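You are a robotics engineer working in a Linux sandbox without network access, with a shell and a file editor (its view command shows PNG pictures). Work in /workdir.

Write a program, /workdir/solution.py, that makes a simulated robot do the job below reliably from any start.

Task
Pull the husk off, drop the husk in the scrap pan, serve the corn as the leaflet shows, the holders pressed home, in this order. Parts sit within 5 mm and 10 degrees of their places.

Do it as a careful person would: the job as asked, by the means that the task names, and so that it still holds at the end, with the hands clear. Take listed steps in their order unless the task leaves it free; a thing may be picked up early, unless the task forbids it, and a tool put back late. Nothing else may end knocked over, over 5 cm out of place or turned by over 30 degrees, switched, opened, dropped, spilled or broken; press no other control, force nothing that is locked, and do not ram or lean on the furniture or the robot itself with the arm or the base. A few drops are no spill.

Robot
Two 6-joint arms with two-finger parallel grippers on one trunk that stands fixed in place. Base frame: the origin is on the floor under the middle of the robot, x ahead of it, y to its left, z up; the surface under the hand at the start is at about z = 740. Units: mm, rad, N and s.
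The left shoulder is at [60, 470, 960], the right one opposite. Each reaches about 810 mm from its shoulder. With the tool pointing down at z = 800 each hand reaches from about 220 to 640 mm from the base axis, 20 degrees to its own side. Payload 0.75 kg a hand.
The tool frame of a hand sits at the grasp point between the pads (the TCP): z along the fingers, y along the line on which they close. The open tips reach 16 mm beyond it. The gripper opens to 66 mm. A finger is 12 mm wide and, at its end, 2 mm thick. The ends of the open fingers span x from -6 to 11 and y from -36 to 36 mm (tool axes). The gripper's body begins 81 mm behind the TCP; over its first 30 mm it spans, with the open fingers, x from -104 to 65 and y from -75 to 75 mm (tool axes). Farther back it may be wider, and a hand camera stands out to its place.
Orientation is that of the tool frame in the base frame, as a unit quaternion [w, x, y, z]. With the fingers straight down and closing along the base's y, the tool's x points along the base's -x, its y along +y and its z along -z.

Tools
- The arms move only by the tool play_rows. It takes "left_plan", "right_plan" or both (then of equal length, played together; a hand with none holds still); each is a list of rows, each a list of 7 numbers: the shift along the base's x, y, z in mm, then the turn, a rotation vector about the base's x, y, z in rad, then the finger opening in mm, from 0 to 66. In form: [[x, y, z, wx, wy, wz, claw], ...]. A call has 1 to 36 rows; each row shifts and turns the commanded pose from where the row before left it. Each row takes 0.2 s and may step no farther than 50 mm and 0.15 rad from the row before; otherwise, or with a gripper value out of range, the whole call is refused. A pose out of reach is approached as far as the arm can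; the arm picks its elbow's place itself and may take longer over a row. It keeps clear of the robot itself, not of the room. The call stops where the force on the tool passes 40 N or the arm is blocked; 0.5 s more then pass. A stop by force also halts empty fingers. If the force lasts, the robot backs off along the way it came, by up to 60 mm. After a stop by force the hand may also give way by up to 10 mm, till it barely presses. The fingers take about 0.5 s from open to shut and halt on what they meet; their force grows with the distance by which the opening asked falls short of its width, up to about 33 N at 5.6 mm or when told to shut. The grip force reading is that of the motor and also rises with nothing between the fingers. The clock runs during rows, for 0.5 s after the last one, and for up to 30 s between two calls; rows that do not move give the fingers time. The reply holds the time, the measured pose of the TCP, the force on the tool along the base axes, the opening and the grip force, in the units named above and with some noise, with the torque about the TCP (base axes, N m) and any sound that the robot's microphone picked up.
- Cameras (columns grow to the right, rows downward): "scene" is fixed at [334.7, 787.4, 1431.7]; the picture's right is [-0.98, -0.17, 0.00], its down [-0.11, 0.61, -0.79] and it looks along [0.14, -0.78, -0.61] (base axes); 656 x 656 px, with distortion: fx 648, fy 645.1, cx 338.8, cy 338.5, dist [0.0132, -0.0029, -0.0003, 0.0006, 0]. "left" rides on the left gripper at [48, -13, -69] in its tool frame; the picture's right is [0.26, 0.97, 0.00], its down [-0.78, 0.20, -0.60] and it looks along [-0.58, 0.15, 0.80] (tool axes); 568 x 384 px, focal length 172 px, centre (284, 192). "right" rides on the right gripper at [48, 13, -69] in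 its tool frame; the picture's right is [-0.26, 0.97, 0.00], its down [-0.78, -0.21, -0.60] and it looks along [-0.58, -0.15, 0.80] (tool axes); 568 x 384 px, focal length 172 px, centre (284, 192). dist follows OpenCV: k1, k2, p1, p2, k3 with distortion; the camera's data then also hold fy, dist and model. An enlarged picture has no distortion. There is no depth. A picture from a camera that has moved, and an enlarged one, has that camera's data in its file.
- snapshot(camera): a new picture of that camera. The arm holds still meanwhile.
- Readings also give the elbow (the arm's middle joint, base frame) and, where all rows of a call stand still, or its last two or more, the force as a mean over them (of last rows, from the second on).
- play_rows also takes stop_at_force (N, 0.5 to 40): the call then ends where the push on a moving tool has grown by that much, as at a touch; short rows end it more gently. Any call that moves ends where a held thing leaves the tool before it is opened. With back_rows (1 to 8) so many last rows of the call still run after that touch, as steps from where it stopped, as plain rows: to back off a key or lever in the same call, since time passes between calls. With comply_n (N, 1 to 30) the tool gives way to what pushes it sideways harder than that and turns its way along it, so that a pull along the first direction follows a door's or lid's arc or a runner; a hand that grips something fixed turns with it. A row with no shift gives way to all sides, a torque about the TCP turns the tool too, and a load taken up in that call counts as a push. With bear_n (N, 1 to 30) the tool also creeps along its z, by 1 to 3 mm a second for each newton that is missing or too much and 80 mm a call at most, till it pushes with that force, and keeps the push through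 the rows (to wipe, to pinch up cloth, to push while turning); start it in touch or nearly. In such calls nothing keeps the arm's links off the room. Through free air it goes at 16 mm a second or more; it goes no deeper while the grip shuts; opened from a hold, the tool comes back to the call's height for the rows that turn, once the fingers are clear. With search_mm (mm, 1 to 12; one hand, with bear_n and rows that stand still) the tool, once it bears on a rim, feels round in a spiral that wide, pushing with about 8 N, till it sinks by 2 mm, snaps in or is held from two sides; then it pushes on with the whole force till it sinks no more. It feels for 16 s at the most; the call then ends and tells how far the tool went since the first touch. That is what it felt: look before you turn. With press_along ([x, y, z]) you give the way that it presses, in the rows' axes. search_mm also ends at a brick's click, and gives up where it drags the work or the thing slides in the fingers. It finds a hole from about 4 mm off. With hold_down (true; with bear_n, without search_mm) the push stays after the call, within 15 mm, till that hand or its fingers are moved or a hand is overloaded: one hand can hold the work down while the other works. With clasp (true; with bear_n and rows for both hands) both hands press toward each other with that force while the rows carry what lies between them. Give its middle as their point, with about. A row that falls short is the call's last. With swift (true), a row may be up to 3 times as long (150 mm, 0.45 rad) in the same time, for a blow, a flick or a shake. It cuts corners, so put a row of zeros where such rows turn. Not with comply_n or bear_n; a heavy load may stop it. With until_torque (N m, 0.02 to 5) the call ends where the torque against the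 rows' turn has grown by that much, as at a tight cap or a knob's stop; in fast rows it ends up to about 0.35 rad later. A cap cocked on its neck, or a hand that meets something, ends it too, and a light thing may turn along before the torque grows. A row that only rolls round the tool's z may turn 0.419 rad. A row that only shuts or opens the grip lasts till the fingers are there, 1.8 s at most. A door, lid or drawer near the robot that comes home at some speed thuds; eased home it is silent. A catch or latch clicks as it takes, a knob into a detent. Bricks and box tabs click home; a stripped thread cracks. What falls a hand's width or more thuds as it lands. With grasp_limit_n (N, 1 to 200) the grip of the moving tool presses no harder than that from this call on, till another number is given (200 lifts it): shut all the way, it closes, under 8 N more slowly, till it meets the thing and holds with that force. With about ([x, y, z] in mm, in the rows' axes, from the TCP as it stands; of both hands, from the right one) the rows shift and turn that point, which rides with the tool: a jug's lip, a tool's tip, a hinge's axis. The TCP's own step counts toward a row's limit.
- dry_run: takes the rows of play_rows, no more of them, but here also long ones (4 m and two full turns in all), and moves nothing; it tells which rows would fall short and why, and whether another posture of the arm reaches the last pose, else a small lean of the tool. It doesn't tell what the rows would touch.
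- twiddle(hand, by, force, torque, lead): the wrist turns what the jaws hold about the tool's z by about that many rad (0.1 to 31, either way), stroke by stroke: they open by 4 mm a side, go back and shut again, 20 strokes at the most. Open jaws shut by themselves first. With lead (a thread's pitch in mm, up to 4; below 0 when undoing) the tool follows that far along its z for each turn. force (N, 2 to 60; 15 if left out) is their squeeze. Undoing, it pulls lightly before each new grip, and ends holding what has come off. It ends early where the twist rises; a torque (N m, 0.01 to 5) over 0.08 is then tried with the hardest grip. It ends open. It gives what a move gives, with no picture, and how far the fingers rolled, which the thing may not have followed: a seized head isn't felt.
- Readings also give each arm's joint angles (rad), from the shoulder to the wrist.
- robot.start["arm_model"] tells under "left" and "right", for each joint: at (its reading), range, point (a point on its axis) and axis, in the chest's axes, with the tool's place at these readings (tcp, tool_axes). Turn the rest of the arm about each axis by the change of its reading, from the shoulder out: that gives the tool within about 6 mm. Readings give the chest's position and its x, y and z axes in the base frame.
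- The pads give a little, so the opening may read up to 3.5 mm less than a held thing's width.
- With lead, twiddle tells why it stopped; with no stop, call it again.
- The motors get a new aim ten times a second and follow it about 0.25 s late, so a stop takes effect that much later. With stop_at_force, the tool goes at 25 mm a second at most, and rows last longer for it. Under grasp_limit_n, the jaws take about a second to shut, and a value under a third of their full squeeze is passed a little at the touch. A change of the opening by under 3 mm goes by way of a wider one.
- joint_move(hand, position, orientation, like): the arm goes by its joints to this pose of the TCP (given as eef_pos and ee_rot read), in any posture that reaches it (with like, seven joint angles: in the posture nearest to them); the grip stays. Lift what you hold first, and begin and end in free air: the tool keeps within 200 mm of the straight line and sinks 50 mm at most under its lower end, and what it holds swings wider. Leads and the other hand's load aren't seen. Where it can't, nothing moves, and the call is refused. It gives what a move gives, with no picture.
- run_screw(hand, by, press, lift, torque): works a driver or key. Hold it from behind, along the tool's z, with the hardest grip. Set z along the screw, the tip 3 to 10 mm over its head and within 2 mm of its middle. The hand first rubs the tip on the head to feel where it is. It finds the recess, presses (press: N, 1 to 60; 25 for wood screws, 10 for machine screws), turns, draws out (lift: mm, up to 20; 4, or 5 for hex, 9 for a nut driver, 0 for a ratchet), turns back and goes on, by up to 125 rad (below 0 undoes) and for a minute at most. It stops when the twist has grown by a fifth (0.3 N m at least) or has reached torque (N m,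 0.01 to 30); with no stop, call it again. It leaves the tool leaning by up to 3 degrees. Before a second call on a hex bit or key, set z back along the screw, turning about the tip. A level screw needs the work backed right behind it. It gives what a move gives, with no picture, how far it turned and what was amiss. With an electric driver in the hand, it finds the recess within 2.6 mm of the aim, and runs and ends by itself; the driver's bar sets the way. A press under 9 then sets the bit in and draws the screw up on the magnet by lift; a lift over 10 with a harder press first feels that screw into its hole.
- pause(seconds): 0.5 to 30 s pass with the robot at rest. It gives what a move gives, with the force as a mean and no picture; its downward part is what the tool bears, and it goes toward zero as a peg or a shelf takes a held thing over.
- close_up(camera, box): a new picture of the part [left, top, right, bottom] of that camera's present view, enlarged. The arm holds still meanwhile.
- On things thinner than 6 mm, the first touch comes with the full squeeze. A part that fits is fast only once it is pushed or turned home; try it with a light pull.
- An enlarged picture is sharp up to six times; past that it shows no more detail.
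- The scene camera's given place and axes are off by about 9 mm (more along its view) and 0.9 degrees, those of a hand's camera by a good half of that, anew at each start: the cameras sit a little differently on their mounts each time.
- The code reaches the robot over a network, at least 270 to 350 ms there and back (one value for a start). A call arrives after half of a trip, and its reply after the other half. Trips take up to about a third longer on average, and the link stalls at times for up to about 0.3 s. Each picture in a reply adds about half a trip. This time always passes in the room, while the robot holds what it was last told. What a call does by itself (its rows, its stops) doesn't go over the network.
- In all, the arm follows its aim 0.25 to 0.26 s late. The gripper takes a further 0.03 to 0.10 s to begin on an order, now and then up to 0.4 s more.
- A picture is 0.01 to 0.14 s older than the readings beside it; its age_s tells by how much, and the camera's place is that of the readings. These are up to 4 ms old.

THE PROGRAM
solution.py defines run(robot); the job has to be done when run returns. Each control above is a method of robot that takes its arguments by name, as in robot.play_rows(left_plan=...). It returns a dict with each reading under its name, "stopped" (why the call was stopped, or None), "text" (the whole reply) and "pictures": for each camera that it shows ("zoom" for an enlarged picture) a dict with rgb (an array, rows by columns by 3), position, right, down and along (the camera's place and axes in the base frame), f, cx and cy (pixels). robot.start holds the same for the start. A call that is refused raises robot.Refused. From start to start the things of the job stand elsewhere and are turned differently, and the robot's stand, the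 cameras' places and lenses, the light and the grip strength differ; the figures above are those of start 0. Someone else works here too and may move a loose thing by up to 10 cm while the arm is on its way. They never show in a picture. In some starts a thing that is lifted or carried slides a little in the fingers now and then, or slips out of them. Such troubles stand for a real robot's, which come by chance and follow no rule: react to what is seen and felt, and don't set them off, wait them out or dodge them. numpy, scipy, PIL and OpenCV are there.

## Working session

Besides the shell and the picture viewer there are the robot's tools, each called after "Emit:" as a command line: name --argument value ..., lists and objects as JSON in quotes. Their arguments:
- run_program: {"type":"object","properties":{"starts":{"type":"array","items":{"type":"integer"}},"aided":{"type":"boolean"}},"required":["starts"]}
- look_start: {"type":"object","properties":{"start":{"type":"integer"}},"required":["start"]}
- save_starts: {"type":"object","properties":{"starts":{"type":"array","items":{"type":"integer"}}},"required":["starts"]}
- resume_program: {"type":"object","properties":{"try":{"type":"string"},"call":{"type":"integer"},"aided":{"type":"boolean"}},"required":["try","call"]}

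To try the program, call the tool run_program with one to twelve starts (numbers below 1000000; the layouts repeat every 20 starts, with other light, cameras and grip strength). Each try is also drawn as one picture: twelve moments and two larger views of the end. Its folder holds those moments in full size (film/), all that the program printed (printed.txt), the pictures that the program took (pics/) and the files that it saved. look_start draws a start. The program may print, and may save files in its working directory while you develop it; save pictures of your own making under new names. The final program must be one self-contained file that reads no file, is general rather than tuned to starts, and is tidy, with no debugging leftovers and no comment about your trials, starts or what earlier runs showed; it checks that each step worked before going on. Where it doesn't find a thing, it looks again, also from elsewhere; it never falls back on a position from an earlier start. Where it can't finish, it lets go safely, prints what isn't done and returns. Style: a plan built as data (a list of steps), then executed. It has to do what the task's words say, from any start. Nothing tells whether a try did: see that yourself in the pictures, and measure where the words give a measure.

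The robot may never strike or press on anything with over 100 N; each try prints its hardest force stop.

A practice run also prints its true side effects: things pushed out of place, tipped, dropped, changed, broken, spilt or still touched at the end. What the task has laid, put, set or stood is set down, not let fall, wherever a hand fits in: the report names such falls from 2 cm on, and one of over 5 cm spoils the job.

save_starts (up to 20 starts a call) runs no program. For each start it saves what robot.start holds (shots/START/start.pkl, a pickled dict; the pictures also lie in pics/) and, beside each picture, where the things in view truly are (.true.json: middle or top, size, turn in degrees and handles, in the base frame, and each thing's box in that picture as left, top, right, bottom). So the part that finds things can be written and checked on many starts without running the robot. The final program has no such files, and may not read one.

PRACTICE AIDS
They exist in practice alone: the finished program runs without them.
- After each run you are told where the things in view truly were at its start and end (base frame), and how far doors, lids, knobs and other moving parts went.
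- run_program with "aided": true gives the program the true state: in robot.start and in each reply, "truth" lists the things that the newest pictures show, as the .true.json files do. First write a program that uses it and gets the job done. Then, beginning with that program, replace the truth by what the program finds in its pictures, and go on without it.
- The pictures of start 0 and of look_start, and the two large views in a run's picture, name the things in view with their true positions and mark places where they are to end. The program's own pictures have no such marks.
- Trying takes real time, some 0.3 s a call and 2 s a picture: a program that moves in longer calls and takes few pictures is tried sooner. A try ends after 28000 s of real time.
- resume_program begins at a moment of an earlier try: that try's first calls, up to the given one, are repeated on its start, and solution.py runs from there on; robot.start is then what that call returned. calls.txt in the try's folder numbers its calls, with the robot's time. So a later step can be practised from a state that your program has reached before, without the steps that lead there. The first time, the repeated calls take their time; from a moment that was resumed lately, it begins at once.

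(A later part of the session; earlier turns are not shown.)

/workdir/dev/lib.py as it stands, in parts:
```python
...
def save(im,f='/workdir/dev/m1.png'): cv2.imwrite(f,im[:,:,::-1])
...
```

Emit:
run_program --starts '[195,196,197,198,199,200,201,202,203,204,205,206]'

```text
start 195: the program ran to its end; ended at 887 s after 464 calls; force stops 0; side effects: none; picture: runs/058_start195/film.png
truly, at the start (base frame, mm): husk middle [330.0, 315.0, 778.0], turned -91.0 degrees; scrap pan inside top [530.0, -290.0, 744.0], turned 90.0 degrees; corn server middle [462.0, -30.0, 749.0], turned -94.0 degrees; trimmed cob middle [330.0, 248.0, 778.0], turned 91.0 degrees; trimmed cob middle [407.0, 257.0, 774.0], turned -95.0 degrees; trimmed cob middle [484.0, 257.0, 774.0], turned -95.0 degrees; trimmed cob middle [561.0, 257.0, 774.0], turned -96.0 degrees; butter crock middle [365.0, -388.0, 770.0], turned -90.0 degrees; corn holder middle [341.0, -185.0, 786.0], turned -90.0 degrees; corn holder middle [341.0, -231.0, 786.0], turned -90.0 degrees; corn holder middle [341.0, -277.0, 786.0], turned -90.0 degrees; corn holder middle [341.0, -323.0, 786.0], turned -90.0 degrees; corn holder middle [389.0, -185.0, 786.0], turned -90.0 degrees; corn holder middle [389.0, -231.0, 786.0], turned -90.0 degrees; corn holder middle [389.0, -277.0, 786.0], turned -90.0 degrees; corn holder middle [389.0, -323.0, 786.0], turned -90.0 degrees
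truly, at the end (base frame, mm): husk middle [528.0, -287.0, 771.0], turned 149.0 degrees; scrap pan inside top [530.0, -291.0, 744.0], turned 90.0 degrees; corn server middle [440.0, 3.0, 749.0], turned -93.0 degrees; trimmed cob middle [313.0, 9.0, 770.0], turned -3.0 degrees; trimmed cob middle [378.0, 5.0, 771.0], turned -4.0 degrees; trimmed cob middle [441.0, 2.0, 770.0], turned -4.0 degrees; trimmed cob middle [505.0, -1.0, 770.0], turned -125.0 degrees; butter crock middle [574.0, -3.0, 766.0], turned -124.0 degrees; corn holder middle [308.0, -76.0, 770.0], turned 177.0 degrees; corn holder middle [373.0, -80.0, 770.0], turned 176.0 degrees; corn holder middle [436.0, -83.0, 770.0], turned 176.0 degrees; corn holder middle [501.0, -86.0, 770.0], turned 176.0 degrees; corn holder middle [319.0, 94.0, 770.0], turned -26.0 degrees; corn holder middle [384.0, 90.0, 770.0], turned 178.0 degrees; corn holder middle [446.0, 87.0, 770.0], turned -7.0 degrees; corn holder middle [510.0, 84.0, 770.0], turned -2.0 degrees
Done.

start 196: the program ran to its end; ended at 882 s after 474 calls; force stops 0; side effects: none; picture: runs/058_start196/film.png
truly, at the start (base frame, mm): husk middle [326.0, 322.0, 778.0], turned -89.0 degrees; scrap pan inside top [532.0, -289.0, 744.0], turned 86.0 degrees; corn server middle [445.0, 13.0, 749.0], turned -91.0 degrees; trimmed cob middle [329.0, 255.0, 778.0], turned 92.0 degrees; trimmed cob middle [405.0, 266.0, 774.0], turned -94.0 degrees; trimmed cob middle [482.0, 269.0, 774.0], turned -94.0 degrees; trimmed cob middle [559.0, 272.0, 774.0], turned -94.0 degrees; butter crock middle [372.0, -386.0, 770.0], turned -88.0 degrees; corn holder middle [342.0, -184.0, 786.0], turned -88.0 degrees; corn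 holder middle [343.0, -230.0, 786.0], turned -88.0 degrees; corn holder middle [345.0, -276.0, 786.0], turned -88.0 degrees; corn holder middle [346.0, -322.0, 786.0], turned -88.0 degrees; corn holder middle [390.0, -183.0, 786.0], turned -88.0 degrees; corn holder middle [391.0, -229.0, 786.0], turned -88.0 degrees; corn holder middle [393.0, -275.0, 786.0], turned -88.0 degrees; corn holder middle [394.0, -321.0, 786.0], turned -88.0 degrees
truly, at the end (base frame, mm): husk middle [533.0, -285.0, 770.0], turned 87.0 degrees; scrap pan inside top [532.0, -289.0, 744.0], turned 86.0 degrees; corn server middle [445.0, 13.0, 749.0], turned -91.0 degrees; trimmed cob middle [319.0, 13.0, 770.0], turned -1.0 degrees; trimmed cob middle [385.0, 14.0, 771.0], turned -1.0 degrees; trimmed cob middle [446.0, 11.0, 770.0], turned -1.0 degrees; trimmed cob middle [513.0, 13.0, 771.0], turned 0.0 degrees; butter crock middle [579.0, 10.0, 766.0], turned -9.0 degrees; corn holder middle [317.0, -72.0, 770.0], turned 178.0 degrees; corn holder middle [383.0, -71.0, 770.0], turned 179.0 degrees; corn holder middle [445.0, -74.0, 770.0], turned 179.0 degrees; corn holder middle [512.0, -72.0, 770.0], turned 179.0 degrees; corn holder middle [321.0, 98.0, 770.0], turned -2.0 degrees; corn holder middle [386.0, 99.0, 770.0], turned 180.0 degrees; corn holder middle [447.0, 96.0, 770.0], turned -166.0 degrees; corn holder middle [514.0, 98.0, 770.0], turned -2.0 degrees
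Done.

start 197: the program ran to its end; ended at 879 s after 488 calls; force stops 0; side effects: none; picture: runs/058_start197/film.png
truly, at the start (base frame, mm): husk middle [330.0, 315.0, 778.0], turned -91.0 degrees; scrap pan inside top [535.0, -285.0, 744.0], turned 88.0 degrees; corn server middle [449.0, -27.0, 749.0], turned -87.0 degrees; trimmed cob middle [330.0, 248.0, 778.0], turned 91.0 degrees; trimmed cob middle [407.0, 257.0, 774.0], turned -95.0 degrees; trimmed cob middle [484.0, 257.0, 774.0], turned -95.0 degrees; trimmed cob middle [561.0, 257.0, 774.0], turned -96.0 degrees; butter crock middle [365.0, -388.0, 770.0], turned -90.0 degrees; corn holder middle [341.0, -185.0, 786.0], turned -90.0 degrees; corn holder middle [341.0, -231.0, 786.0], turned -90.0 degrees; corn holder middle [341.0, -277.0, 786.0], turned -90.0 degrees; corn holder middle [341.0, -323.0, 786.0], turned -90.0 degrees; corn holder middle [389.0, -185.0, 786.0], turned -90.0 degrees; corn holder middle [389.0, -231.0, 786.0], turned -90.0 degrees; corn holder middle [389.0, -277.0, 786.0], turned -90.0 degrees; corn holder middle [389.0, -323.0, 786.0], turned -90.0 degrees
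truly, at the end (base frame, mm): husk middle [532.0, -279.0, 770.0], turned 90.0 degrees; scrap pan inside top [535.0, -285.0, 744.0], turned 88.0 degrees; corn server middle [444.0, 11.0, 749.0], turned -89.0 degrees; trimmed cob middle [319.0, 8.0, 770.0], turned 0.0 degrees; trimmed cob middle [382.0, 10.0, 770.0], turned 1.0 degrees; trimmed cob middle [447.0, 8.0, 771.0], turned 1.0 degrees; trimmed cob middle [512.0, 12.0, 770.0], turned 1.0 degrees; butter crock middle [578.0, 16.0, 766.0], turned -3.0 degrees; corn holder middle [319.0, -77.0, 770.0], turned -180.0 degrees; corn holder middle [384.0, -75.0, 770.0], turned -179.0 degrees; corn holder middle [449.0, -77.0, 771.0], turned -179.0 degrees; corn holder middle [513.0, -73.0, 770.0], turned -179.0 degrees; corn holder middle [318.0, 93.0, 770.0], turned -1.0 degrees; corn holder middle [380.0, 95.0, 770.0], turned -5.0 degrees; corn holder middle [445.0, 93.0, 770.0], turned 0.0 degrees; corn holder middle [511.0, 97.0, 770.0], turned 179.0 degrees
Done.

start 198: the program ran to its end; ended at 922 s after 479 calls; force stops 0; side effects: none; picture: runs/058_start198/film.png
truly, at the start (base frame, mm): husk middle [330.0, 315.0, 778.0], turned -91.0 degrees; scrap pan inside top [514.0, -273.0, 744.0], turned 91.0 degrees; corn server middle [454.0, -13.0, 749.0], turned -93.0 degrees; trimmed cob middle [330.0, 248.0, 778.0], turned 91.0 degrees; trimmed cob middle [407.0, 257.0, 774.0], turned -95.0 degrees; trimmed cob middle [484.0, 257.0, 774.0], turned -95.0 degrees; trimmed cob middle [561.0, 257.0, 774.0], turned -96.0 degrees; butter crock middle [360.0, -371.0, 770.0], turned -91.0 degrees; corn holder middle [340.0, -167.0, 786.0], turned -91.0 degrees; corn holder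 middle [339.0, -213.0, 786.0], turned -91.0 degrees; corn holder middle [338.0, -259.0, 786.0], turned -91.0 degrees; corn holder middle [337.0, -305.0, 786.0], turned -91.0 degrees; corn holder middle [388.0, -169.0, 786.0], turned -91.0 degrees; corn holder middle [387.0, -215.0, 786.0], turned -91.0 degrees; corn holder middle [386.0, -260.0, 786.0], turned -91.0 degrees; corn holder middle [385.0, -306.0, 786.0], turned -91.0 degrees
truly, at the end (base frame, mm): husk middle [517.0, -269.0, 771.0], turned 93.0 degrees; scrap pan inside top [514.0, -273.0, 744.0], turned 91.0 degrees; corn server middle [453.0, 25.0, 749.0], turned -94.0 degrees; trimmed cob middle [327.0, 36.0, 770.0], turned -105.0 degrees; trimmed cob middle [391.0, 27.0, 771.0], turned -4.0 degrees; trimmed cob middle [457.0, 22.0, 770.0], turned -5.0 degrees; trimmed cob middle [518.0, 19.0, 770.0], turned -4.0 degrees; butter crock middle [587.0, 13.0, 766.0], turned 34.0 degrees; corn holder middle [320.0, -49.0, 770.0], turned 176.0 degrees; corn holder middle [384.0, -58.0, 770.0], turned 176.0 degrees; corn holder middle [451.0, -63.0, 770.0], turned 175.0 degrees; corn holder middle [512.0, -66.0, 770.0], turned 176.0 degrees; corn holder middle [333.0, 121.0, 770.0], turned -8.0 degrees; corn holder middle [397.0, 112.0, 770.0], turned 177.0 degrees; corn holder middle [464.0, 107.0, 770.0], turned 176.0 degrees; corn holder middle [525.0, 103.0, 770.0], turned 175.0 degrees
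Done.

start 199: the program ran to its end; ended at 872 s after 469 calls; force stops 0; side effects: none; picture: runs/058_start199/film.png
truly, at the start (base frame, mm): husk middle [329.0, 320.0, 778.0], turned -90.0 degrees; scrap pan inside top [530.0, -290.0, 744.0], turned 90.0 degrees; corn server middle [442.0, -17.0, 749.0], turned -96.0 degrees; trimmed cob middle [331.0, 253.0, 778.0], turned 92.0 degrees; trimmed cob middle [408.0, 263.0, 774.0], turned -94.0 degrees; trimmed cob middle [485.0, 265.0, 774.0], turned -94.0 degrees; trimmed cob middle [562.0, 267.0, 774.0], turned -94.0 degrees; butter crock middle [365.0, -388.0, 770.0], turned -91.0 degrees; corn holder middle [346.0, -185.0, 786.0], turned -91.0 degrees; corn holder middle [345.0, -231.0, 786.0], turned -91.0 degrees; corn holder middle [344.0, -277.0, 786.0], turned -91.0 degrees; corn holder middle [342.0, -323.0, 786.0], turned -91.0 degrees; corn holder middle [394.0, -186.0, 786.0], turned -91.0 degrees; corn holder middle [393.0, -232.0, 786.0], turned -91.0 degrees; corn holder middle [392.0, -278.0, 786.0], turned -91.0 degrees; corn holder middle [390.0, -324.0, 786.0], turned -91.0 degrees
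truly, at the end (base frame, mm): husk middle [532.0, -283.0, 771.0], turned 2.0 degrees; scrap pan inside top [530.0, -290.0, 744.0], turned 90.0 degrees; corn server middle [428.0, 19.0, 749.0], turned -97.0 degrees; trimmed cob middle [303.0, 34.0, 770.0], turned -7.0 degrees; trimmed cob middle [367.0, 26.0, 771.0], turned -8.0 degrees; trimmed cob middle [431.0, 18.0, 771.0], turned -7.0 degrees; trimmed cob middle [495.0, 8.0, 771.0], turned -8.0 degrees; butter crock middle [560.0, 1.0, 766.0], turned -103.0 degrees; corn holder middle [292.0, -50.0, 770.0], turned 173.0 degrees; corn holder middle [356.0, -58.0, 770.0], turned 172.0 degrees; corn holder middle [420.0, -67.0, 770.0], turned 173.0 degrees; corn holder middle [484.0, -76.0, 770.0], turned 172.0 degrees; corn holder middle [379.0, 110.0, 770.0], turned 174.0 degrees; corn holder middle [442.0, 102.0, 771.0], turned 173.0 degrees; corn holder middle [506.0, 93.0, 770.0], turned -97.0 degrees; holder board middle [367.0, -290.0, 758.0], turned -91.0 degrees
Done.

start 200: the program ran to its end; ended at 875 s after 461 calls; force stops 0; side effects: none; picture: runs/058_start200/film.png
truly, at the start (base frame, mm): husk middle [330.0, 315.0, 778.0], turned -91.0 degrees; scrap pan inside top [529.0, -292.0, 744.0], turned 90.0 degrees; corn server middle [456.0, -31.0, 749.0], turned -87.0 degrees; trimmed cob middle [330.0, 248.0, 778.0], turned 91.0 degrees; trimmed cob middle [407.0, 257.0, 774.0], turned -95.0 degrees; trimmed cob middle [484.0, 257.0, 774.0], turned -95.0 degrees; trimmed cob middle [561.0, 257.0, 774.0], turned -96.0 degrees; butter crock middle [373.0, -386.0, 770.0], turned -94.0 degrees; corn holder middle [364.0, -182.0, 786.0], turned -94.0 degrees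; corn holder middle [361.0, -228.0, 786.0], turned -94.0 degrees; corn holder middle [357.0, -273.0, 786.0], turned -94.0 degrees; corn holder middle [354.0, -319.0, 786.0], turned -94.0 degrees; corn holder middle [412.0, -185.0, 786.0], turned -94.0 degrees; corn holder middle [408.0, -231.0, 786.0], turned -94.0 degrees; corn holder middle [405.0, -277.0, 786.0], turned -94.0 degrees; corn holder middle [402.0, -323.0, 786.0], turned -94.0 degrees
truly, at the end (base frame, mm): husk middle [529.0, -292.0, 771.0], turned 2.0 degrees; scrap pan inside top [529.0, -292.0, 744.0], turned 90.0 degrees; corn server middle [439.0, 4.0, 749.0], turned -88.0 degrees; trimmed cob middle [312.0, -1.0, 770.0], turned 2.0 degrees; trimmed cob middle [376.0, -1.0, 770.0], turned 2.0 degrees; trimmed cob middle [440.0, 4.0, 770.0], turned 2.0 degrees; trimmed cob middle [505.0, 7.0, 770.0], turned -112.0 degrees; butter crock middle [573.0, 10.0, 766.0], turned -68.0 degrees; corn holder middle [316.0, -86.0, 770.0], turned -178.0 degrees; corn holder middle [379.0, -87.0, 770.0], turned -178.0 degrees; corn holder middle [443.0, -81.0, 770.0], turned -178.0 degrees; corn holder middle [508.0, -78.0, 770.0], turned -178.0 degrees; corn holder middle [309.0, 84.0, 770.0], turned 2.0 degrees; corn holder middle [373.0, 84.0, 770.0], turned 1.0 degrees; corn holder middle [437.0, 89.0, 770.0], turned 1.0 degrees; corn holder middle [503.0, 92.0, 770.0], turned 3.0 degrees
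Done.

start 201: the program ran to its end; ended at 863 s after 483 calls; force stops 0; side effects: none; picture: runs/058_start201/film.png
truly, at the start (base frame, mm): husk middle [336.0, 329.0, 778.0], turned -96.0 degrees; scrap pan inside top [527.0, -286.0, 744.0], turned 80.0 degrees; corn server middle [455.0, 10.0, 749.0], turned -94.0 degrees; trimmed cob middle [330.0, 262.0, 778.0], turned 86.0 degrees; trimmed cob middle [408.0, 265.0, 774.0], turned -100.0 degrees; trimmed cob middle [484.0, 258.0, 774.0], turned -100.0 degrees; trimmed cob middle [561.0, 252.0, 774.0], turned -100.0 degrees; butter crock middle [354.0, -389.0, 770.0], turned -93.0 degrees; corn holder middle [341.0, -185.0, 786.0], turned -93.0 degrees; corn holder middle [339.0, -231.0, 786.0], turned -93.0 degrees; corn holder middle [336.0, -277.0, 786.0], turned -93.0 degrees; corn holder middle [334.0, -323.0, 786.0], turned -93.0 degrees; corn holder middle [389.0, -188.0, 786.0], turned -93.0 degrees; corn holder middle [387.0, -234.0, 786.0], turned -93.0 degrees; corn holder middle [384.0, -279.0, 786.0], turned -93.0 degrees; corn holder middle [382.0, -325.0, 786.0], turned -93.0 degrees
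truly, at the end (base frame, mm): husk middle [526.0, -279.0, 771.0], turned 21.0 degrees; scrap pan inside top [527.0, -286.0, 744.0], turned 80.0 degrees; corn server middle [445.0, 23.0, 749.0], turned -93.0 degrees; trimmed cob middle [320.0, 31.0, 770.0], turned -120.0 degrees; trimmed cob middle [383.0, 28.0, 770.0], turned -3.0 degrees; trimmed cob middle [448.0, 24.0, 770.0], turned -120.0 degrees; trimmed cob middle [511.0, 18.0, 771.0], turned -3.0 degrees; butter crock middle [579.0, 18.0, 766.0], turned -86.0 degrees; corn holder middle [314.0, -54.0, 770.0], turned 176.0 degrees; corn holder middle [378.0, -57.0, 770.0], turned 177.0 degrees; corn holder middle [443.0, -61.0, 770.0], turned 177.0 degrees; corn holder middle [507.0, -67.0, 770.0], turned 176.0 degrees; corn holder middle [326.0, 116.0, 770.0], turned -59.0 degrees; corn holder middle [387.0, 113.0, 770.0], turned -179.0 degrees; corn holder middle [452.0, 109.0, 770.0], turned 178.0 degrees; corn holder middle [516.0, 103.0, 771.0], turned 173.0 degrees
Done.

start 202: the program ran to its end; ended at 861 s after 464 calls; force stops 0; side effects: none; picture: runs/058_start202/film.png
truly, at the start (base frame, mm): husk middle [330.0, 315.0, 778.0], turned -91.0 degrees; scrap pan inside top [524.0, -285.0, 744.0], turned 92.0 degrees; corn server middle [433.0, 5.0, 749.0], turned -88.0 degrees; trimmed cob middle [330.0, 248.0, 778.0], turned 91.0 degrees; trimmed cob middle [407.0, 257.0, 774.0], turned -95.0 degrees; trimmed cob middle [484.0, 257.0, 774.0], turned -95.0 degrees; trimmed cob middle [561.0, 257.0, 774.0], turned -96.0 degrees; butter crock middle [368.0, -376.0, 770.0], turned -89.0 degrees; corn holder middle [340.0, -173.0, 786.0], turned -89.0 degrees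; corn holder middle [341.0, -219.0, 786.0], turned -89.0 degrees; corn holder middle [341.0, -265.0, 786.0], turned -89.0 degrees; corn holder middle [342.0, -311.0, 786.0], turned -89.0 degrees; corn holder middle [388.0, -172.0, 786.0], turned -89.0 degrees; corn holder middle [389.0, -218.0, 786.0], turned -89.0 degrees; corn holder middle [389.0, -264.0, 786.0], turned -89.0 degrees; corn holder middle [390.0, -310.0, 786.0], turned -89.0 degrees
truly, at the end (base frame, mm): husk middle [522.0, -281.0, 771.0], turned 3.0 degrees; scrap pan inside top [524.0, -285.0, 744.0], turned 92.0 degrees; corn server middle [433.0, 5.0, 749.0], turned -88.0 degrees; trimmed cob middle [307.0, -1.0, 770.0], turned 3.0 degrees; trimmed cob middle [370.0, 1.0, 770.0], turned 2.0 degrees; trimmed cob middle [435.0, 5.0, 770.0], turned 3.0 degrees; trimmed cob middle [499.0, 9.0, 770.0], turned 3.0 degrees; butter crock middle [566.0, 13.0, 766.0], turned -63.0 degrees; corn holder middle [311.0, -86.0, 770.0], turned -177.0 degrees; corn holder middle [374.0, -84.0, 770.0], turned -178.0 degrees; corn holder middle [440.0, -80.0, 770.0], turned -177.0 degrees; corn holder middle [504.0, -76.0, 770.0], turned -176.0 degrees; corn holder middle [302.0, 84.0, 770.0], turned -175.0 degrees; corn holder middle [366.0, 86.0, 770.0], turned -8.0 degrees; corn holder middle [494.0, 94.0, 770.0], turned 179.0 degrees; holder board middle [366.0, -278.0, 758.0], turned -89.0 degrees
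Done.

start 203: the program ran to its end; ended at 883 s after 478 calls; force stops 0; side effects: none; picture: runs/058_start203/film.png
truly, at the start (base frame, mm): husk middle [330.0, 315.0, 778.0], turned -91.0 degrees; scrap pan inside top [530.0, -290.0, 744.0], turned 90.0 degrees; corn server middle [455.0, 18.0, 749.0], turned -100.0 degrees; trimmed cob middle [330.0, 248.0, 778.0], turned 91.0 degrees; trimmed cob middle [407.0, 257.0, 774.0], turned -95.0 degrees; trimmed cob middle [484.0, 257.0, 774.0], turned -95.0 degrees; trimmed cob middle [561.0, 257.0, 774.0], turned -96.0 degrees; butter crock middle [374.0, -391.0, 770.0], turned -94.0 degrees; corn holder middle [362.0, -187.0, 786.0], turned -94.0 degrees; corn holder middle [360.0, -233.0, 786.0], turned -94.0 degrees; corn holder middle [357.0, -278.0, 786.0], turned -94.0 degrees; corn holder middle [354.0, -324.0, 786.0], turned -94.0 degrees; corn holder middle [410.0, -190.0, 786.0], turned -94.0 degrees; corn holder middle [408.0, -236.0, 786.0], turned -94.0 degrees; corn holder middle [405.0, -281.0, 786.0], turned -94.0 degrees; corn holder middle [402.0, -327.0, 786.0], turned -94.0 degrees
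truly, at the end (base frame, mm): husk middle [530.0, -281.0, 772.0], turned 90.0 degrees; scrap pan inside top [530.0, -290.0, 744.0], turned 90.0 degrees; corn server middle [436.0, 26.0, 749.0], turned -98.0 degrees; trimmed cob middle [310.0, 43.0, 770.0], turned -8.0 degrees; trimmed cob middle [374.0, 36.0, 770.0], turned -8.0 degrees; trimmed cob middle [438.0, 26.0, 770.0], turned -123.0 degrees; trimmed cob middle [502.0, 15.0, 771.0], turned -8.0 degrees; butter crock middle [568.0, 10.0, 766.0], turned -94.0 degrees; corn holder middle [299.0, -41.0, 770.0], turned 172.0 degrees; corn holder middle [363.0, -49.0, 770.0], turned 172.0 degrees; corn holder middle [426.0, -59.0, 770.0], turned 172.0 degrees; corn holder middle [490.0, -69.0, 771.0], turned 172.0 degrees; corn holder middle [322.0, 127.0, 770.0], turned -8.0 degrees; corn holder middle [385.0, 120.0, 770.0], turned -9.0 degrees; corn holder middle [449.0, 110.0, 770.0], turned -8.0 degrees; corn holder middle [514.0, 100.0, 771.0], turned 34.0 degrees
Done.

start 204: the program ran to its end; ended at 918 s after 523 calls; force stops 0; side effects: none; picture: runs/058_start204/film.png
truly, at the start (base frame, mm): husk middle [326.0, 312.0, 778.0], turned -88.0 degrees; scrap pan inside top [521.0, -290.0, 744.0], turned 94.0 degrees; corn server middle [441.0, -19.0, 749.0], turned -82.0 degrees; trimmed cob middle [330.0, 245.0, 778.0], turned 94.0 degrees; trimmed cob middle [406.0, 258.0, 774.0], turned -92.0 degrees; trimmed cob middle [483.0, 262.0, 774.0], turned -92.0 degrees; trimmed cob middle [560.0, 267.0, 774.0], turned -92.0 degrees; butter crock middle [365.0, -388.0, 770.0], turned -90.0 degrees; corn holder middle [341.0, -185.0, 786.0], turned -90.0 degrees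; corn holder middle [341.0, -231.0, 786.0], turned -90.0 degrees; corn holder middle [341.0, -277.0, 786.0], turned -90.0 degrees; corn holder middle [341.0, -323.0, 786.0], turned -90.0 degrees; corn holder middle [389.0, -185.0, 786.0], turned -90.0 degrees; corn holder middle [389.0, -231.0, 786.0], turned -90.0 degrees; corn holder middle [389.0, -277.0, 786.0], turned -90.0 degrees; corn holder middle [389.0, -323.0, 786.0], turned -90.0 degrees
truly, at the end (base frame, mm): husk middle [520.0, -286.0, 771.0], turned 7.0 degrees; scrap pan inside top [521.0, -290.0, 744.0], turned 94.0 degrees; corn server middle [435.0, 3.0, 749.0], turned -82.0 degrees; trimmed cob middle [311.0, -12.0, 770.0], turned 9.0 degrees; trimmed cob middle [374.0, -5.0, 770.0], turned -112.0 degrees; trimmed cob middle [437.0, 4.0, 770.0], turned 9.0 degrees; trimmed cob middle [501.0, 16.0, 770.0], turned -111.0 degrees; butter crock middle [567.0, 24.0, 766.0], turned -62.0 degrees; corn holder middle [324.0, -96.0, 770.0], turned -171.0 degrees; corn holder middle [385.0, -89.0, 770.0], turned -172.0 degrees; corn holder middle [450.0, -80.0, 770.0], turned -171.0 degrees; corn holder middle [514.0, -69.0, 770.0], turned -172.0 degrees; corn holder middle [298.0, 72.0, 770.0], turned 9.0 degrees; corn holder middle [362.0, 79.0, 770.0], turned 6.0 degrees; corn holder middle [424.0, 88.0, 770.0], turned -167.0 degrees; corn holder middle [489.0, 100.0, 770.0], turned 12.0 degrees
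Done.

start 205: the program ran to its end; ended at 1023 s after 548 calls; force stops 0; side effects: none; picture: runs/058_start205/film.png
truly, at the start (base frame, mm): husk middle [330.0, 315.0, 778.0], turned -91.0 degrees; scrap pan inside top [529.0, -263.0, 744.0], turned 87.0 degrees; corn server middle [441.0, 15.0, 749.0], turned -81.0 degrees; trimmed cob middle [330.0, 248.0, 778.0], turned 91.0 degrees; trimmed cob middle [407.0, 257.0, 774.0], turned -95.0 degrees; trimmed cob middle [484.0, 257.0, 774.0], turned -95.0 degrees; trimmed cob middle [561.0, 257.0, 774.0], turned -96.0 degrees; butter crock middle [376.0, -374.0, 770.0], turned -86.0 degrees; corn holder middle [338.0, -173.0, 786.0], turned -86.0 degrees; corn holder middle [341.0, -219.0, 786.0], turned -86.0 degrees; corn holder middle [344.0, -264.0, 786.0], turned -86.0 degrees; corn holder middle [347.0, -310.0, 786.0], turned -86.0 degrees; corn holder middle [386.0, -170.0, 786.0], turned -86.0 degrees; corn holder middle [389.0, -215.0, 786.0], turned -86.0 degrees; corn holder middle [392.0, -261.0, 786.0], turned -86.0 degrees; corn holder middle [395.0, -307.0, 786.0], turned -86.0 degrees
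truly, at the end (base frame, mm): husk middle [527.0, -259.0, 771.0], turned 179.0 degrees; scrap pan inside top [529.0, -263.0, 744.0], turned 87.0 degrees; corn server middle [436.0, 30.0, 749.0], turned -81.0 degrees; trimmed cob middle [312.0, 10.0, 770.0], turned -106.0 degrees; trimmed cob middle [375.0, 18.0, 770.0], turned -106.0 degrees; trimmed cob middle [437.0, 29.0, 770.0], turned 9.0 degrees; trimmed cob middle [501.0, 38.0, 770.0], turned -105.0 degrees; butter crock middle [569.0, 50.0, 766.0], turned 20.0 degrees; corn holder middle [326.0, -74.0, 770.0], turned -171.0 degrees; corn holder middle [388.0, -66.0, 770.0], turned -172.0 degrees; corn holder middle [450.0, -55.0, 770.0], turned -171.0 degrees; corn holder middle [514.0, -46.0, 770.0], turned -171.0 degrees; corn holder middle [299.0, 94.0, 770.0], turned 2.0 degrees; corn holder middle [362.0, 102.0, 770.0], turned 6.0 degrees; corn holder middle [424.0, 113.0, 770.0], turned 7.0 degrees; corn holder middle [488.0, 123.0, 770.0], turned 19.0 degrees
Done.

start 206: the program ran to its end; ended at 894 s after 492 calls; force stops 0; side effects: none; picture: runs/058_start206/film.png
truly, at the start (base frame, mm): husk middle [330.0, 315.0, 778.0], turned -91.0 degrees; scrap pan inside top [530.0, -290.0, 744.0], turned 90.0 degrees; corn server middle [438.0, 7.0, 749.0], turned -85.0 degrees; trimmed cob middle [330.0, 248.0, 778.0], turned 90.0 degrees; trimmed cob middle [407.0, 257.0, 774.0], turned -96.0 degrees; trimmed cob middle [484.0, 256.0, 774.0], turned -96.0 degrees; trimmed cob middle [561.0, 256.0, 774.0], turned -96.0 degrees; butter crock middle [355.0, -387.0, 770.0], turned -99.0 degrees; corn holder middle [363.0, -182.0, 786.0], turned -99.0 degrees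; corn holder middle [355.0, -228.0, 786.0], turned -99.0 degrees; corn holder middle [348.0, -273.0, 786.0], turned -99.0 degrees; corn holder middle [341.0, -319.0, 786.0], turned -99.0 degrees; corn holder middle [410.0, -190.0, 786.0], turned -99.0 degrees; corn holder middle [403.0, -235.0, 786.0], turned -99.0 degrees; corn holder middle [396.0, -281.0, 786.0], turned -99.0 degrees; corn holder middle [389.0, -326.0, 786.0], turned -99.0 degrees
truly, at the end (base frame, mm): husk middle [527.0, -288.0, 771.0], turned 2.0 degrees; scrap pan inside top [530.0, -290.0, 744.0], turned 90.0 degrees; corn server middle [438.0, 7.0, 749.0], turned -85.0 degrees; trimmed cob middle [313.0, -3.0, 771.0], turned 6.0 degrees; trimmed cob middle [376.0, 2.0, 770.0], turned -111.0 degrees; trimmed cob middle [441.0, 6.0, 771.0], turned 5.0 degrees; trimmed cob middle [504.0, 13.0, 771.0], turned 5.0 degrees; butter crock middle [572.0, 21.0, 766.0], turned -122.0 degrees; corn holder middle [321.0, -88.0, 770.0], turned -174.0 degrees; corn holder middle [383.0, -82.0, 770.0], turned -175.0 degrees; corn holder middle [448.0, -79.0, 771.0], turned -176.0 degrees; corn holder middle [511.0, -72.0, 770.0], turned -175.0 degrees; corn holder middle [304.0, 81.0, 770.0], turned -170.0 degrees; corn holder middle [368.0, 87.0, 770.0], turned -2.0 degrees; corn holder middle [497.0, 98.0, 771.0], turned -178.0 degrees; holder board middle [370.0, -290.0, 758.0], turned -99.0 degrees
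Done.
```

```bash
cd /workdir; ls; wc -l solution.py; cd dev && cat chk.py | head -60; ls /workdir/runs 2>/dev/null | tail -5
```

```text
__pycache__
dev
pics
runs
shots
solution.py
src
start0
2710 solution.py
import sys,numpy as np
for line in sys.stdin:
    if not line.strip(): continue
    st,*v=line.split(); v=np.array(v,float); s,a=v[:2],np.radians(v[2]+90); R=np.array([[np.cos(a),-np.sin(a)],[np.sin(a),np.cos(a)]])
    p=(v[3:].reshape(-1,2)-s)@R
    off=p-np.array([(-127,0),(-62,0),(3,0),(68,0),(133,0)])
    print(st,'cobs',np.round(off[:4],1).tolist(),'crock',np.round(off[4],1).tolist(),'max %.1f'%np.linalg.norm(off,axis=1).max())
058_start202
058_start203
058_start204
058_start205
058_start206
```

```bash
cd /workdir/dev && python3 chk.py <<EOF
195 440 3 -93 313 9 378 5 441 2 505 -1 574 -3
196 445 13 -91 319 13 385 14 446 11 513 13 579 10
197 444 11 -89 319 8 382 10 447 8 512 12 578 16
198 453 25 -94 327 36 391 27 457 22 518 19 587 13
199 428 19 -97 303 34 367 26 431 18 495 8 560 1
200 439 4 -88 312 -1 376 -1 440 4 505 7 573 10
201 445 23 -93 320 31 383 28 448 24 511 18 579 18
202 433 5 -88 307 -1 370 1 435 5 499 9 566 13
203 436 26 -98 310 43 374 36 438 26 502 15 568 10
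204 435 3 -82 311 -12 374 -5 437 4 501 16 567 24
205 436 30 -81 312 10 375 18 437 29 501 38 569 50
206 438 7 -85 313 -3 376 2 441 6 504 13 572 21
EOF
ls /workdir/runs/058_start199 /workdir/runs/058_start199/film; cat /workdir/runs/058_start199/printed.txt
```

```text
195 cobs [[-0.1, -0.7], [-0.0, -1.2], [-1.9, -0.9], [-2.9, -0.6]] crock [1.1, 1.0] max 2.9
196 cobs [[1.0, -2.2], [2.0, -0.0], [-2.0, -2.0], [-0.0, 1.2]] crock [1.0, -0.7] max 2.8
197 cobs [[2.0, -0.8], [-0.0, 0.1], [-0.1, -3.1], [0.0, -0.2]] crock [1.1, 2.7] max 3.1
198 cobs [[0.5, 2.2], [0.0, -2.3], [1.2, -2.7], [-2.7, -1.5]] crock [1.5, -2.6] max 3.1
199 cobs [[1.1, -0.3], [0.6, -0.5], [0.1, -0.6], [-0.2, -2.8]] crock [0.2, -1.8] max 2.8
200 cobs [[-0.1, -0.6], [-1.1, -2.8], [-2.0, -0.0], [-1.9, 0.7]] crock [1.1, 1.3] max 3.0
201 cobs [[1.8, 1.4], [-0.2, 1.7], [-0.1, 1.2], [-1.8, -1.5]] crock [1.1, 2.0] max 2.4
202 cobs [[0.9, -1.6], [-1.1, -1.8], [-1.0, -0.1], [-1.9, 1.7]] crock [0.2, 3.4] max 3.4
203 cobs [[-0.1, -0.7], [-0.8, 1.3], [-1.0, 0.3], [-1.1, -1.7]] crock [-0.1, 2.5] max 2.5
204 cobs [[2.1, 2.4], [0.5, 0.6], [-0.9, 0.7], [-0.8, 3.7]] crock [0.6, 2.4] max 3.8
205 cobs [[1.4, -0.4], [-0.1, -2.3], [-2.2, -1.1], [-2.5, -2.3]] crock [1.5, -1.1] max 3.4
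206 cobs [[1.6, 0.9], [-0.2, 0.4], [-0.1, -1.3], [-1.7, 0.2]] crock [1.7, 2.3] max 2.8
/workdir/runs/058_start199:
calls.txt
film
film.png
pics
printed.txt
solution.py

/workdir/runs/058_start199/film:
00_0s.png
01_43s.png
02_64s.png
03_110s.png
04_158s.png
05_223s.png
06_278s.png
07_385s.png
08_534s.png
09_698s.png
10_780s.png
11_872s.png
Done.
```

View /workdir/runs/058_start199/film.png

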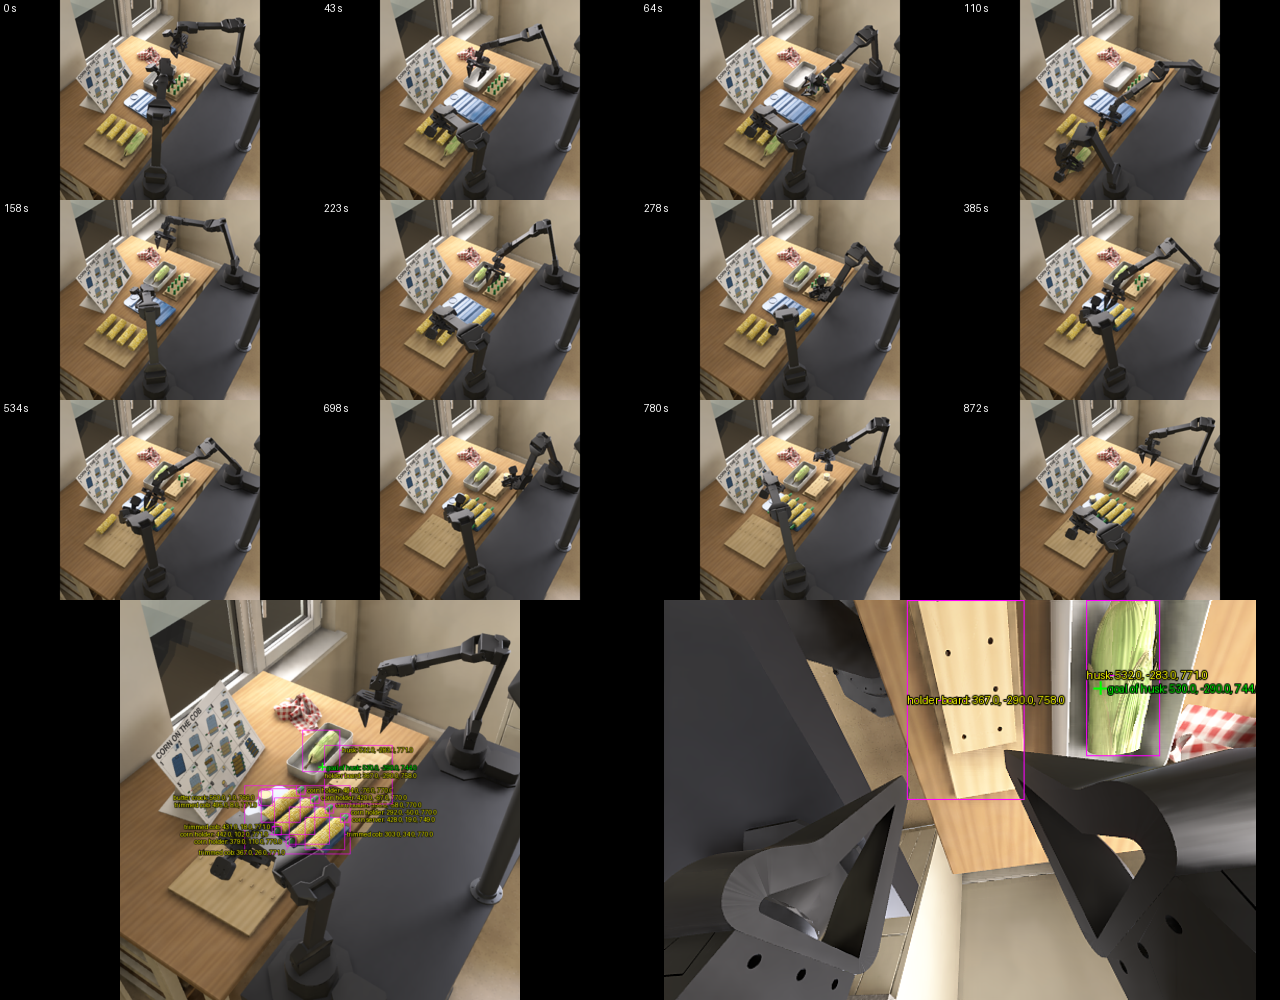

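```bash
cd /workdir/runs; for s in 199 202 206; do ls 058_start$s/pics | grep png | tail -8; tail -4 058_start$s/calls.txt | cut -c1-200; done; cmp 058_start199/solution.py ../solution.py && echo same
```

```text
496_zoom.png
508_right.png
509_right.png
510_zoom.png
514_left.png
516_left.png
518_left.png
520_left.png
466 865.5 s snapshot
467 868.0 s play_rows
468 868.3 s snapshot
469 872.1 s play_rows
486_zoom.png
503_right.png
504_right.png
505_zoom.png
509_left.png
511_left.png
513_left.png
515_left.png
461 854.2 s snapshot
462 856.7 s play_rows
463 857.0 s snapshot
464 861.0 s play_rows
516_zoom.png
530_right.png
531_right.png
532_zoom.png
537_left.png
539_left.png
541_left.png
543_left.png
489 887.5 s snapshot
490 890.0 s play_rows
491 890.4 s snapshot
492 894.3 s play_rows
same
```

```bash
cd /workdir/runs; python3 - <<'E'
from PIL import Image
rows=[('199',['514','516','518','520']),('202',['509','511','513','515']),('206',['537','539','541','543'])]
W,H=568,384
m=Image.new('RGB',(W*2,H*3))
for r,(s,ns) in enumerate(rows):
    for c,n in enumerate((ns[0],ns[-1])):
        m.paste(Image.open(f'058_start{s}/pics/{n}_left.png').convert('RGB'),(c*W,r*H))
m.save('/tmp/endcheck.png')
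E
```

```text
(no output)
```

View /tmp/endcheck.png

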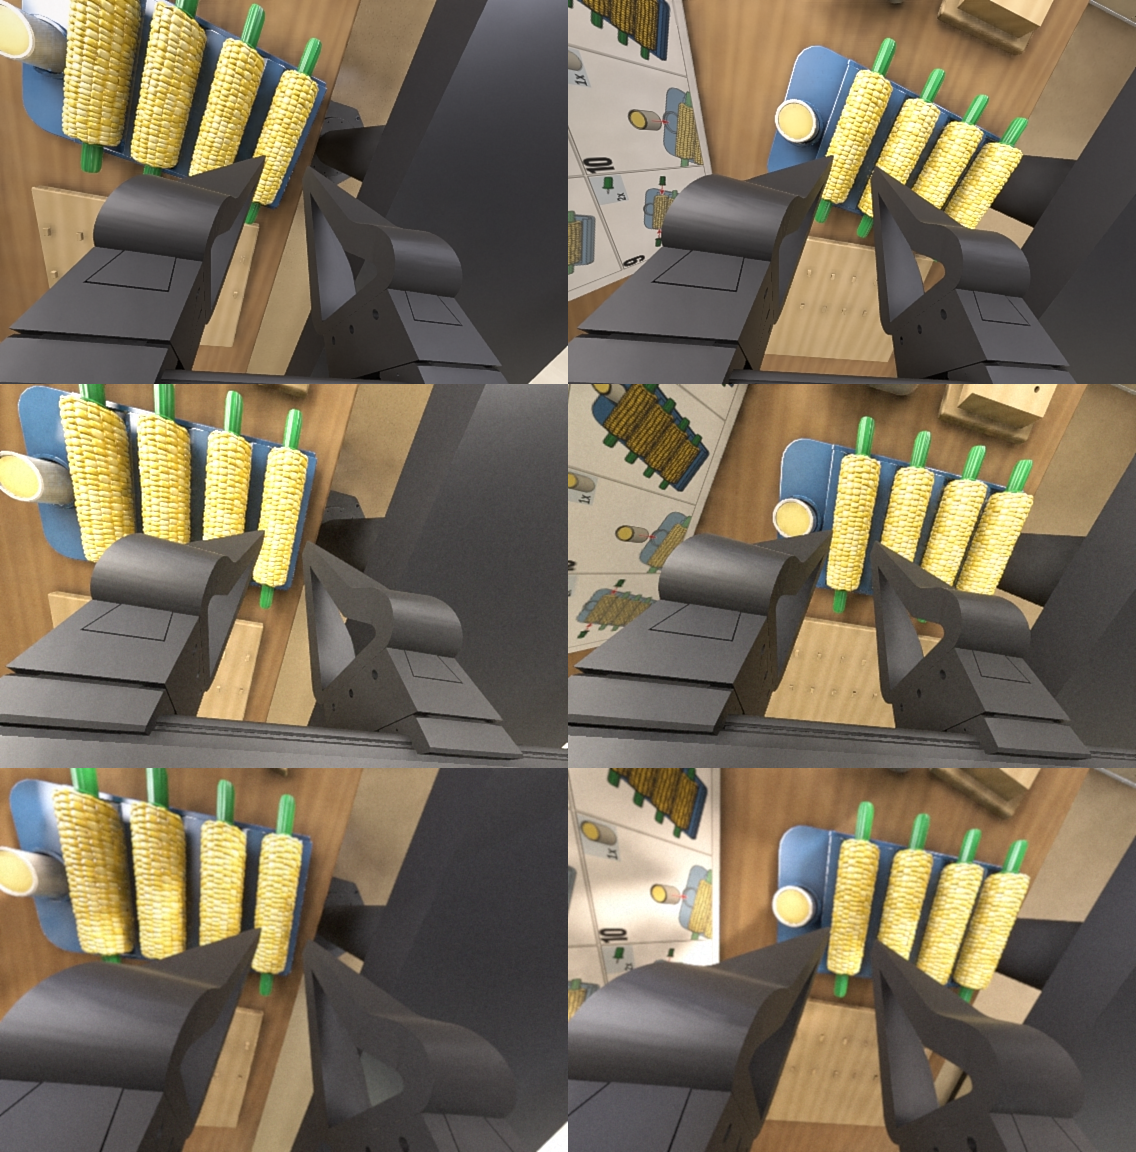

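```bash
cd /workdir/runs; python3 - <<'E'
from PIL import Image
rows=[('199',['514','516','518','520']),('202',['509','511','513','515']),('206',['537','539','541','543'])]
W,H=568,384
m=Image.new('RGB',(W*2,H*3))
for r,(s,ns) in enumerate(rows):
    for c,n in enumerate((ns[1],ns[2])):
        m.paste(Image.open(f'058_start{s}/pics/{n}_left.png').convert('RGB'),(c*W,r*H))
m.save('/tmp/endcheck2.png')
E
cd /workdir; grep -nE "open\(|pickle|truth|\.json|imwrite|np\.save|np\.load" solution.py | head; grep -niE "#.*(start [0-9]|trial|earlier run)" solution.py | head; for s in runs/058_start*; do cat $s/printed.txt; done | sort | uniq -c
```

```text
     12 Done.
```

View /tmp/endcheck2.png

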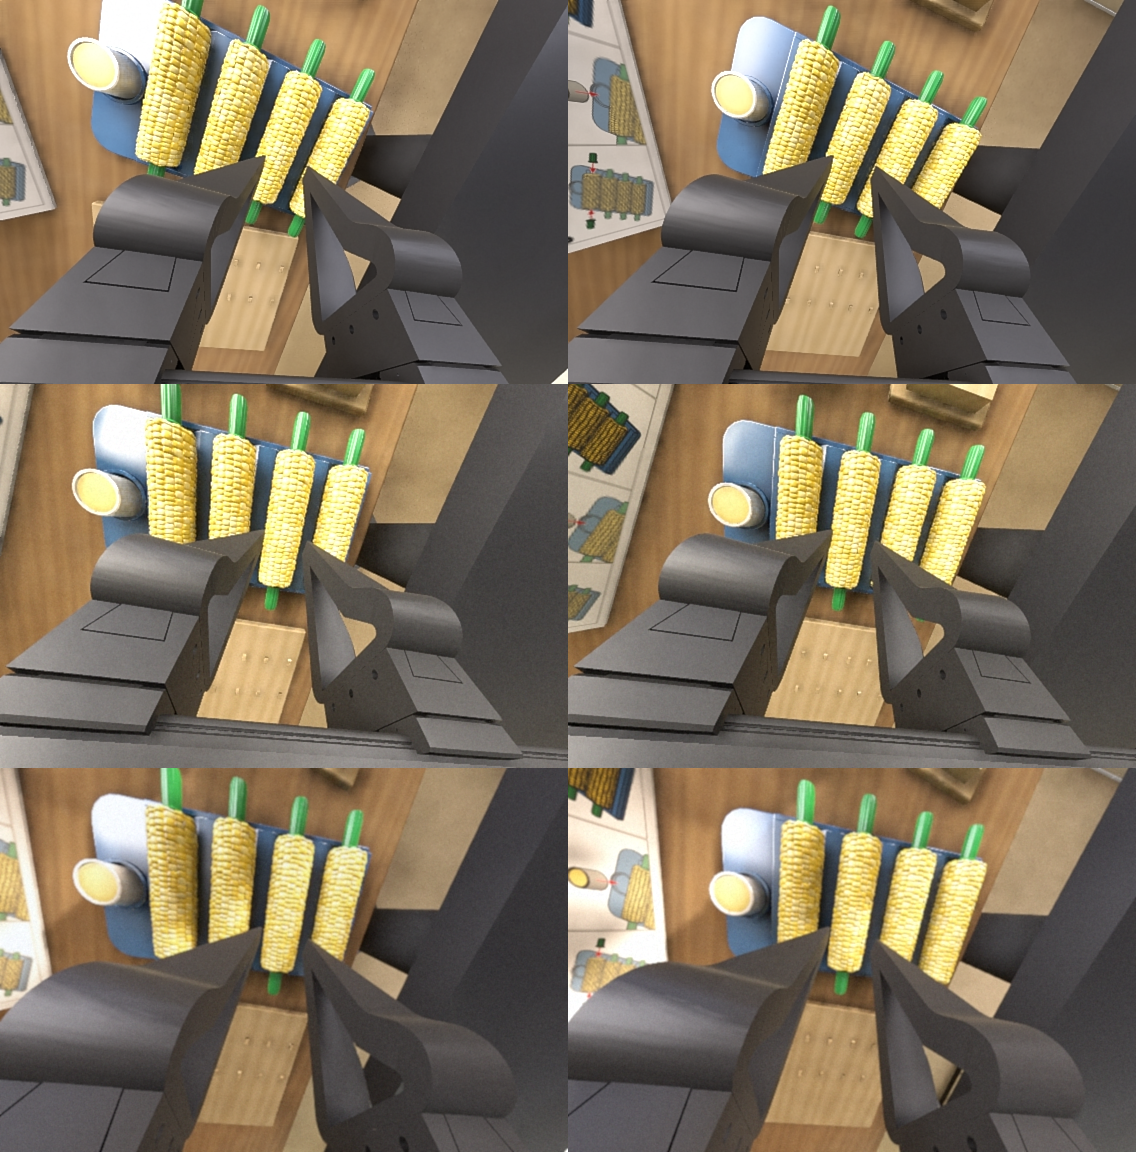

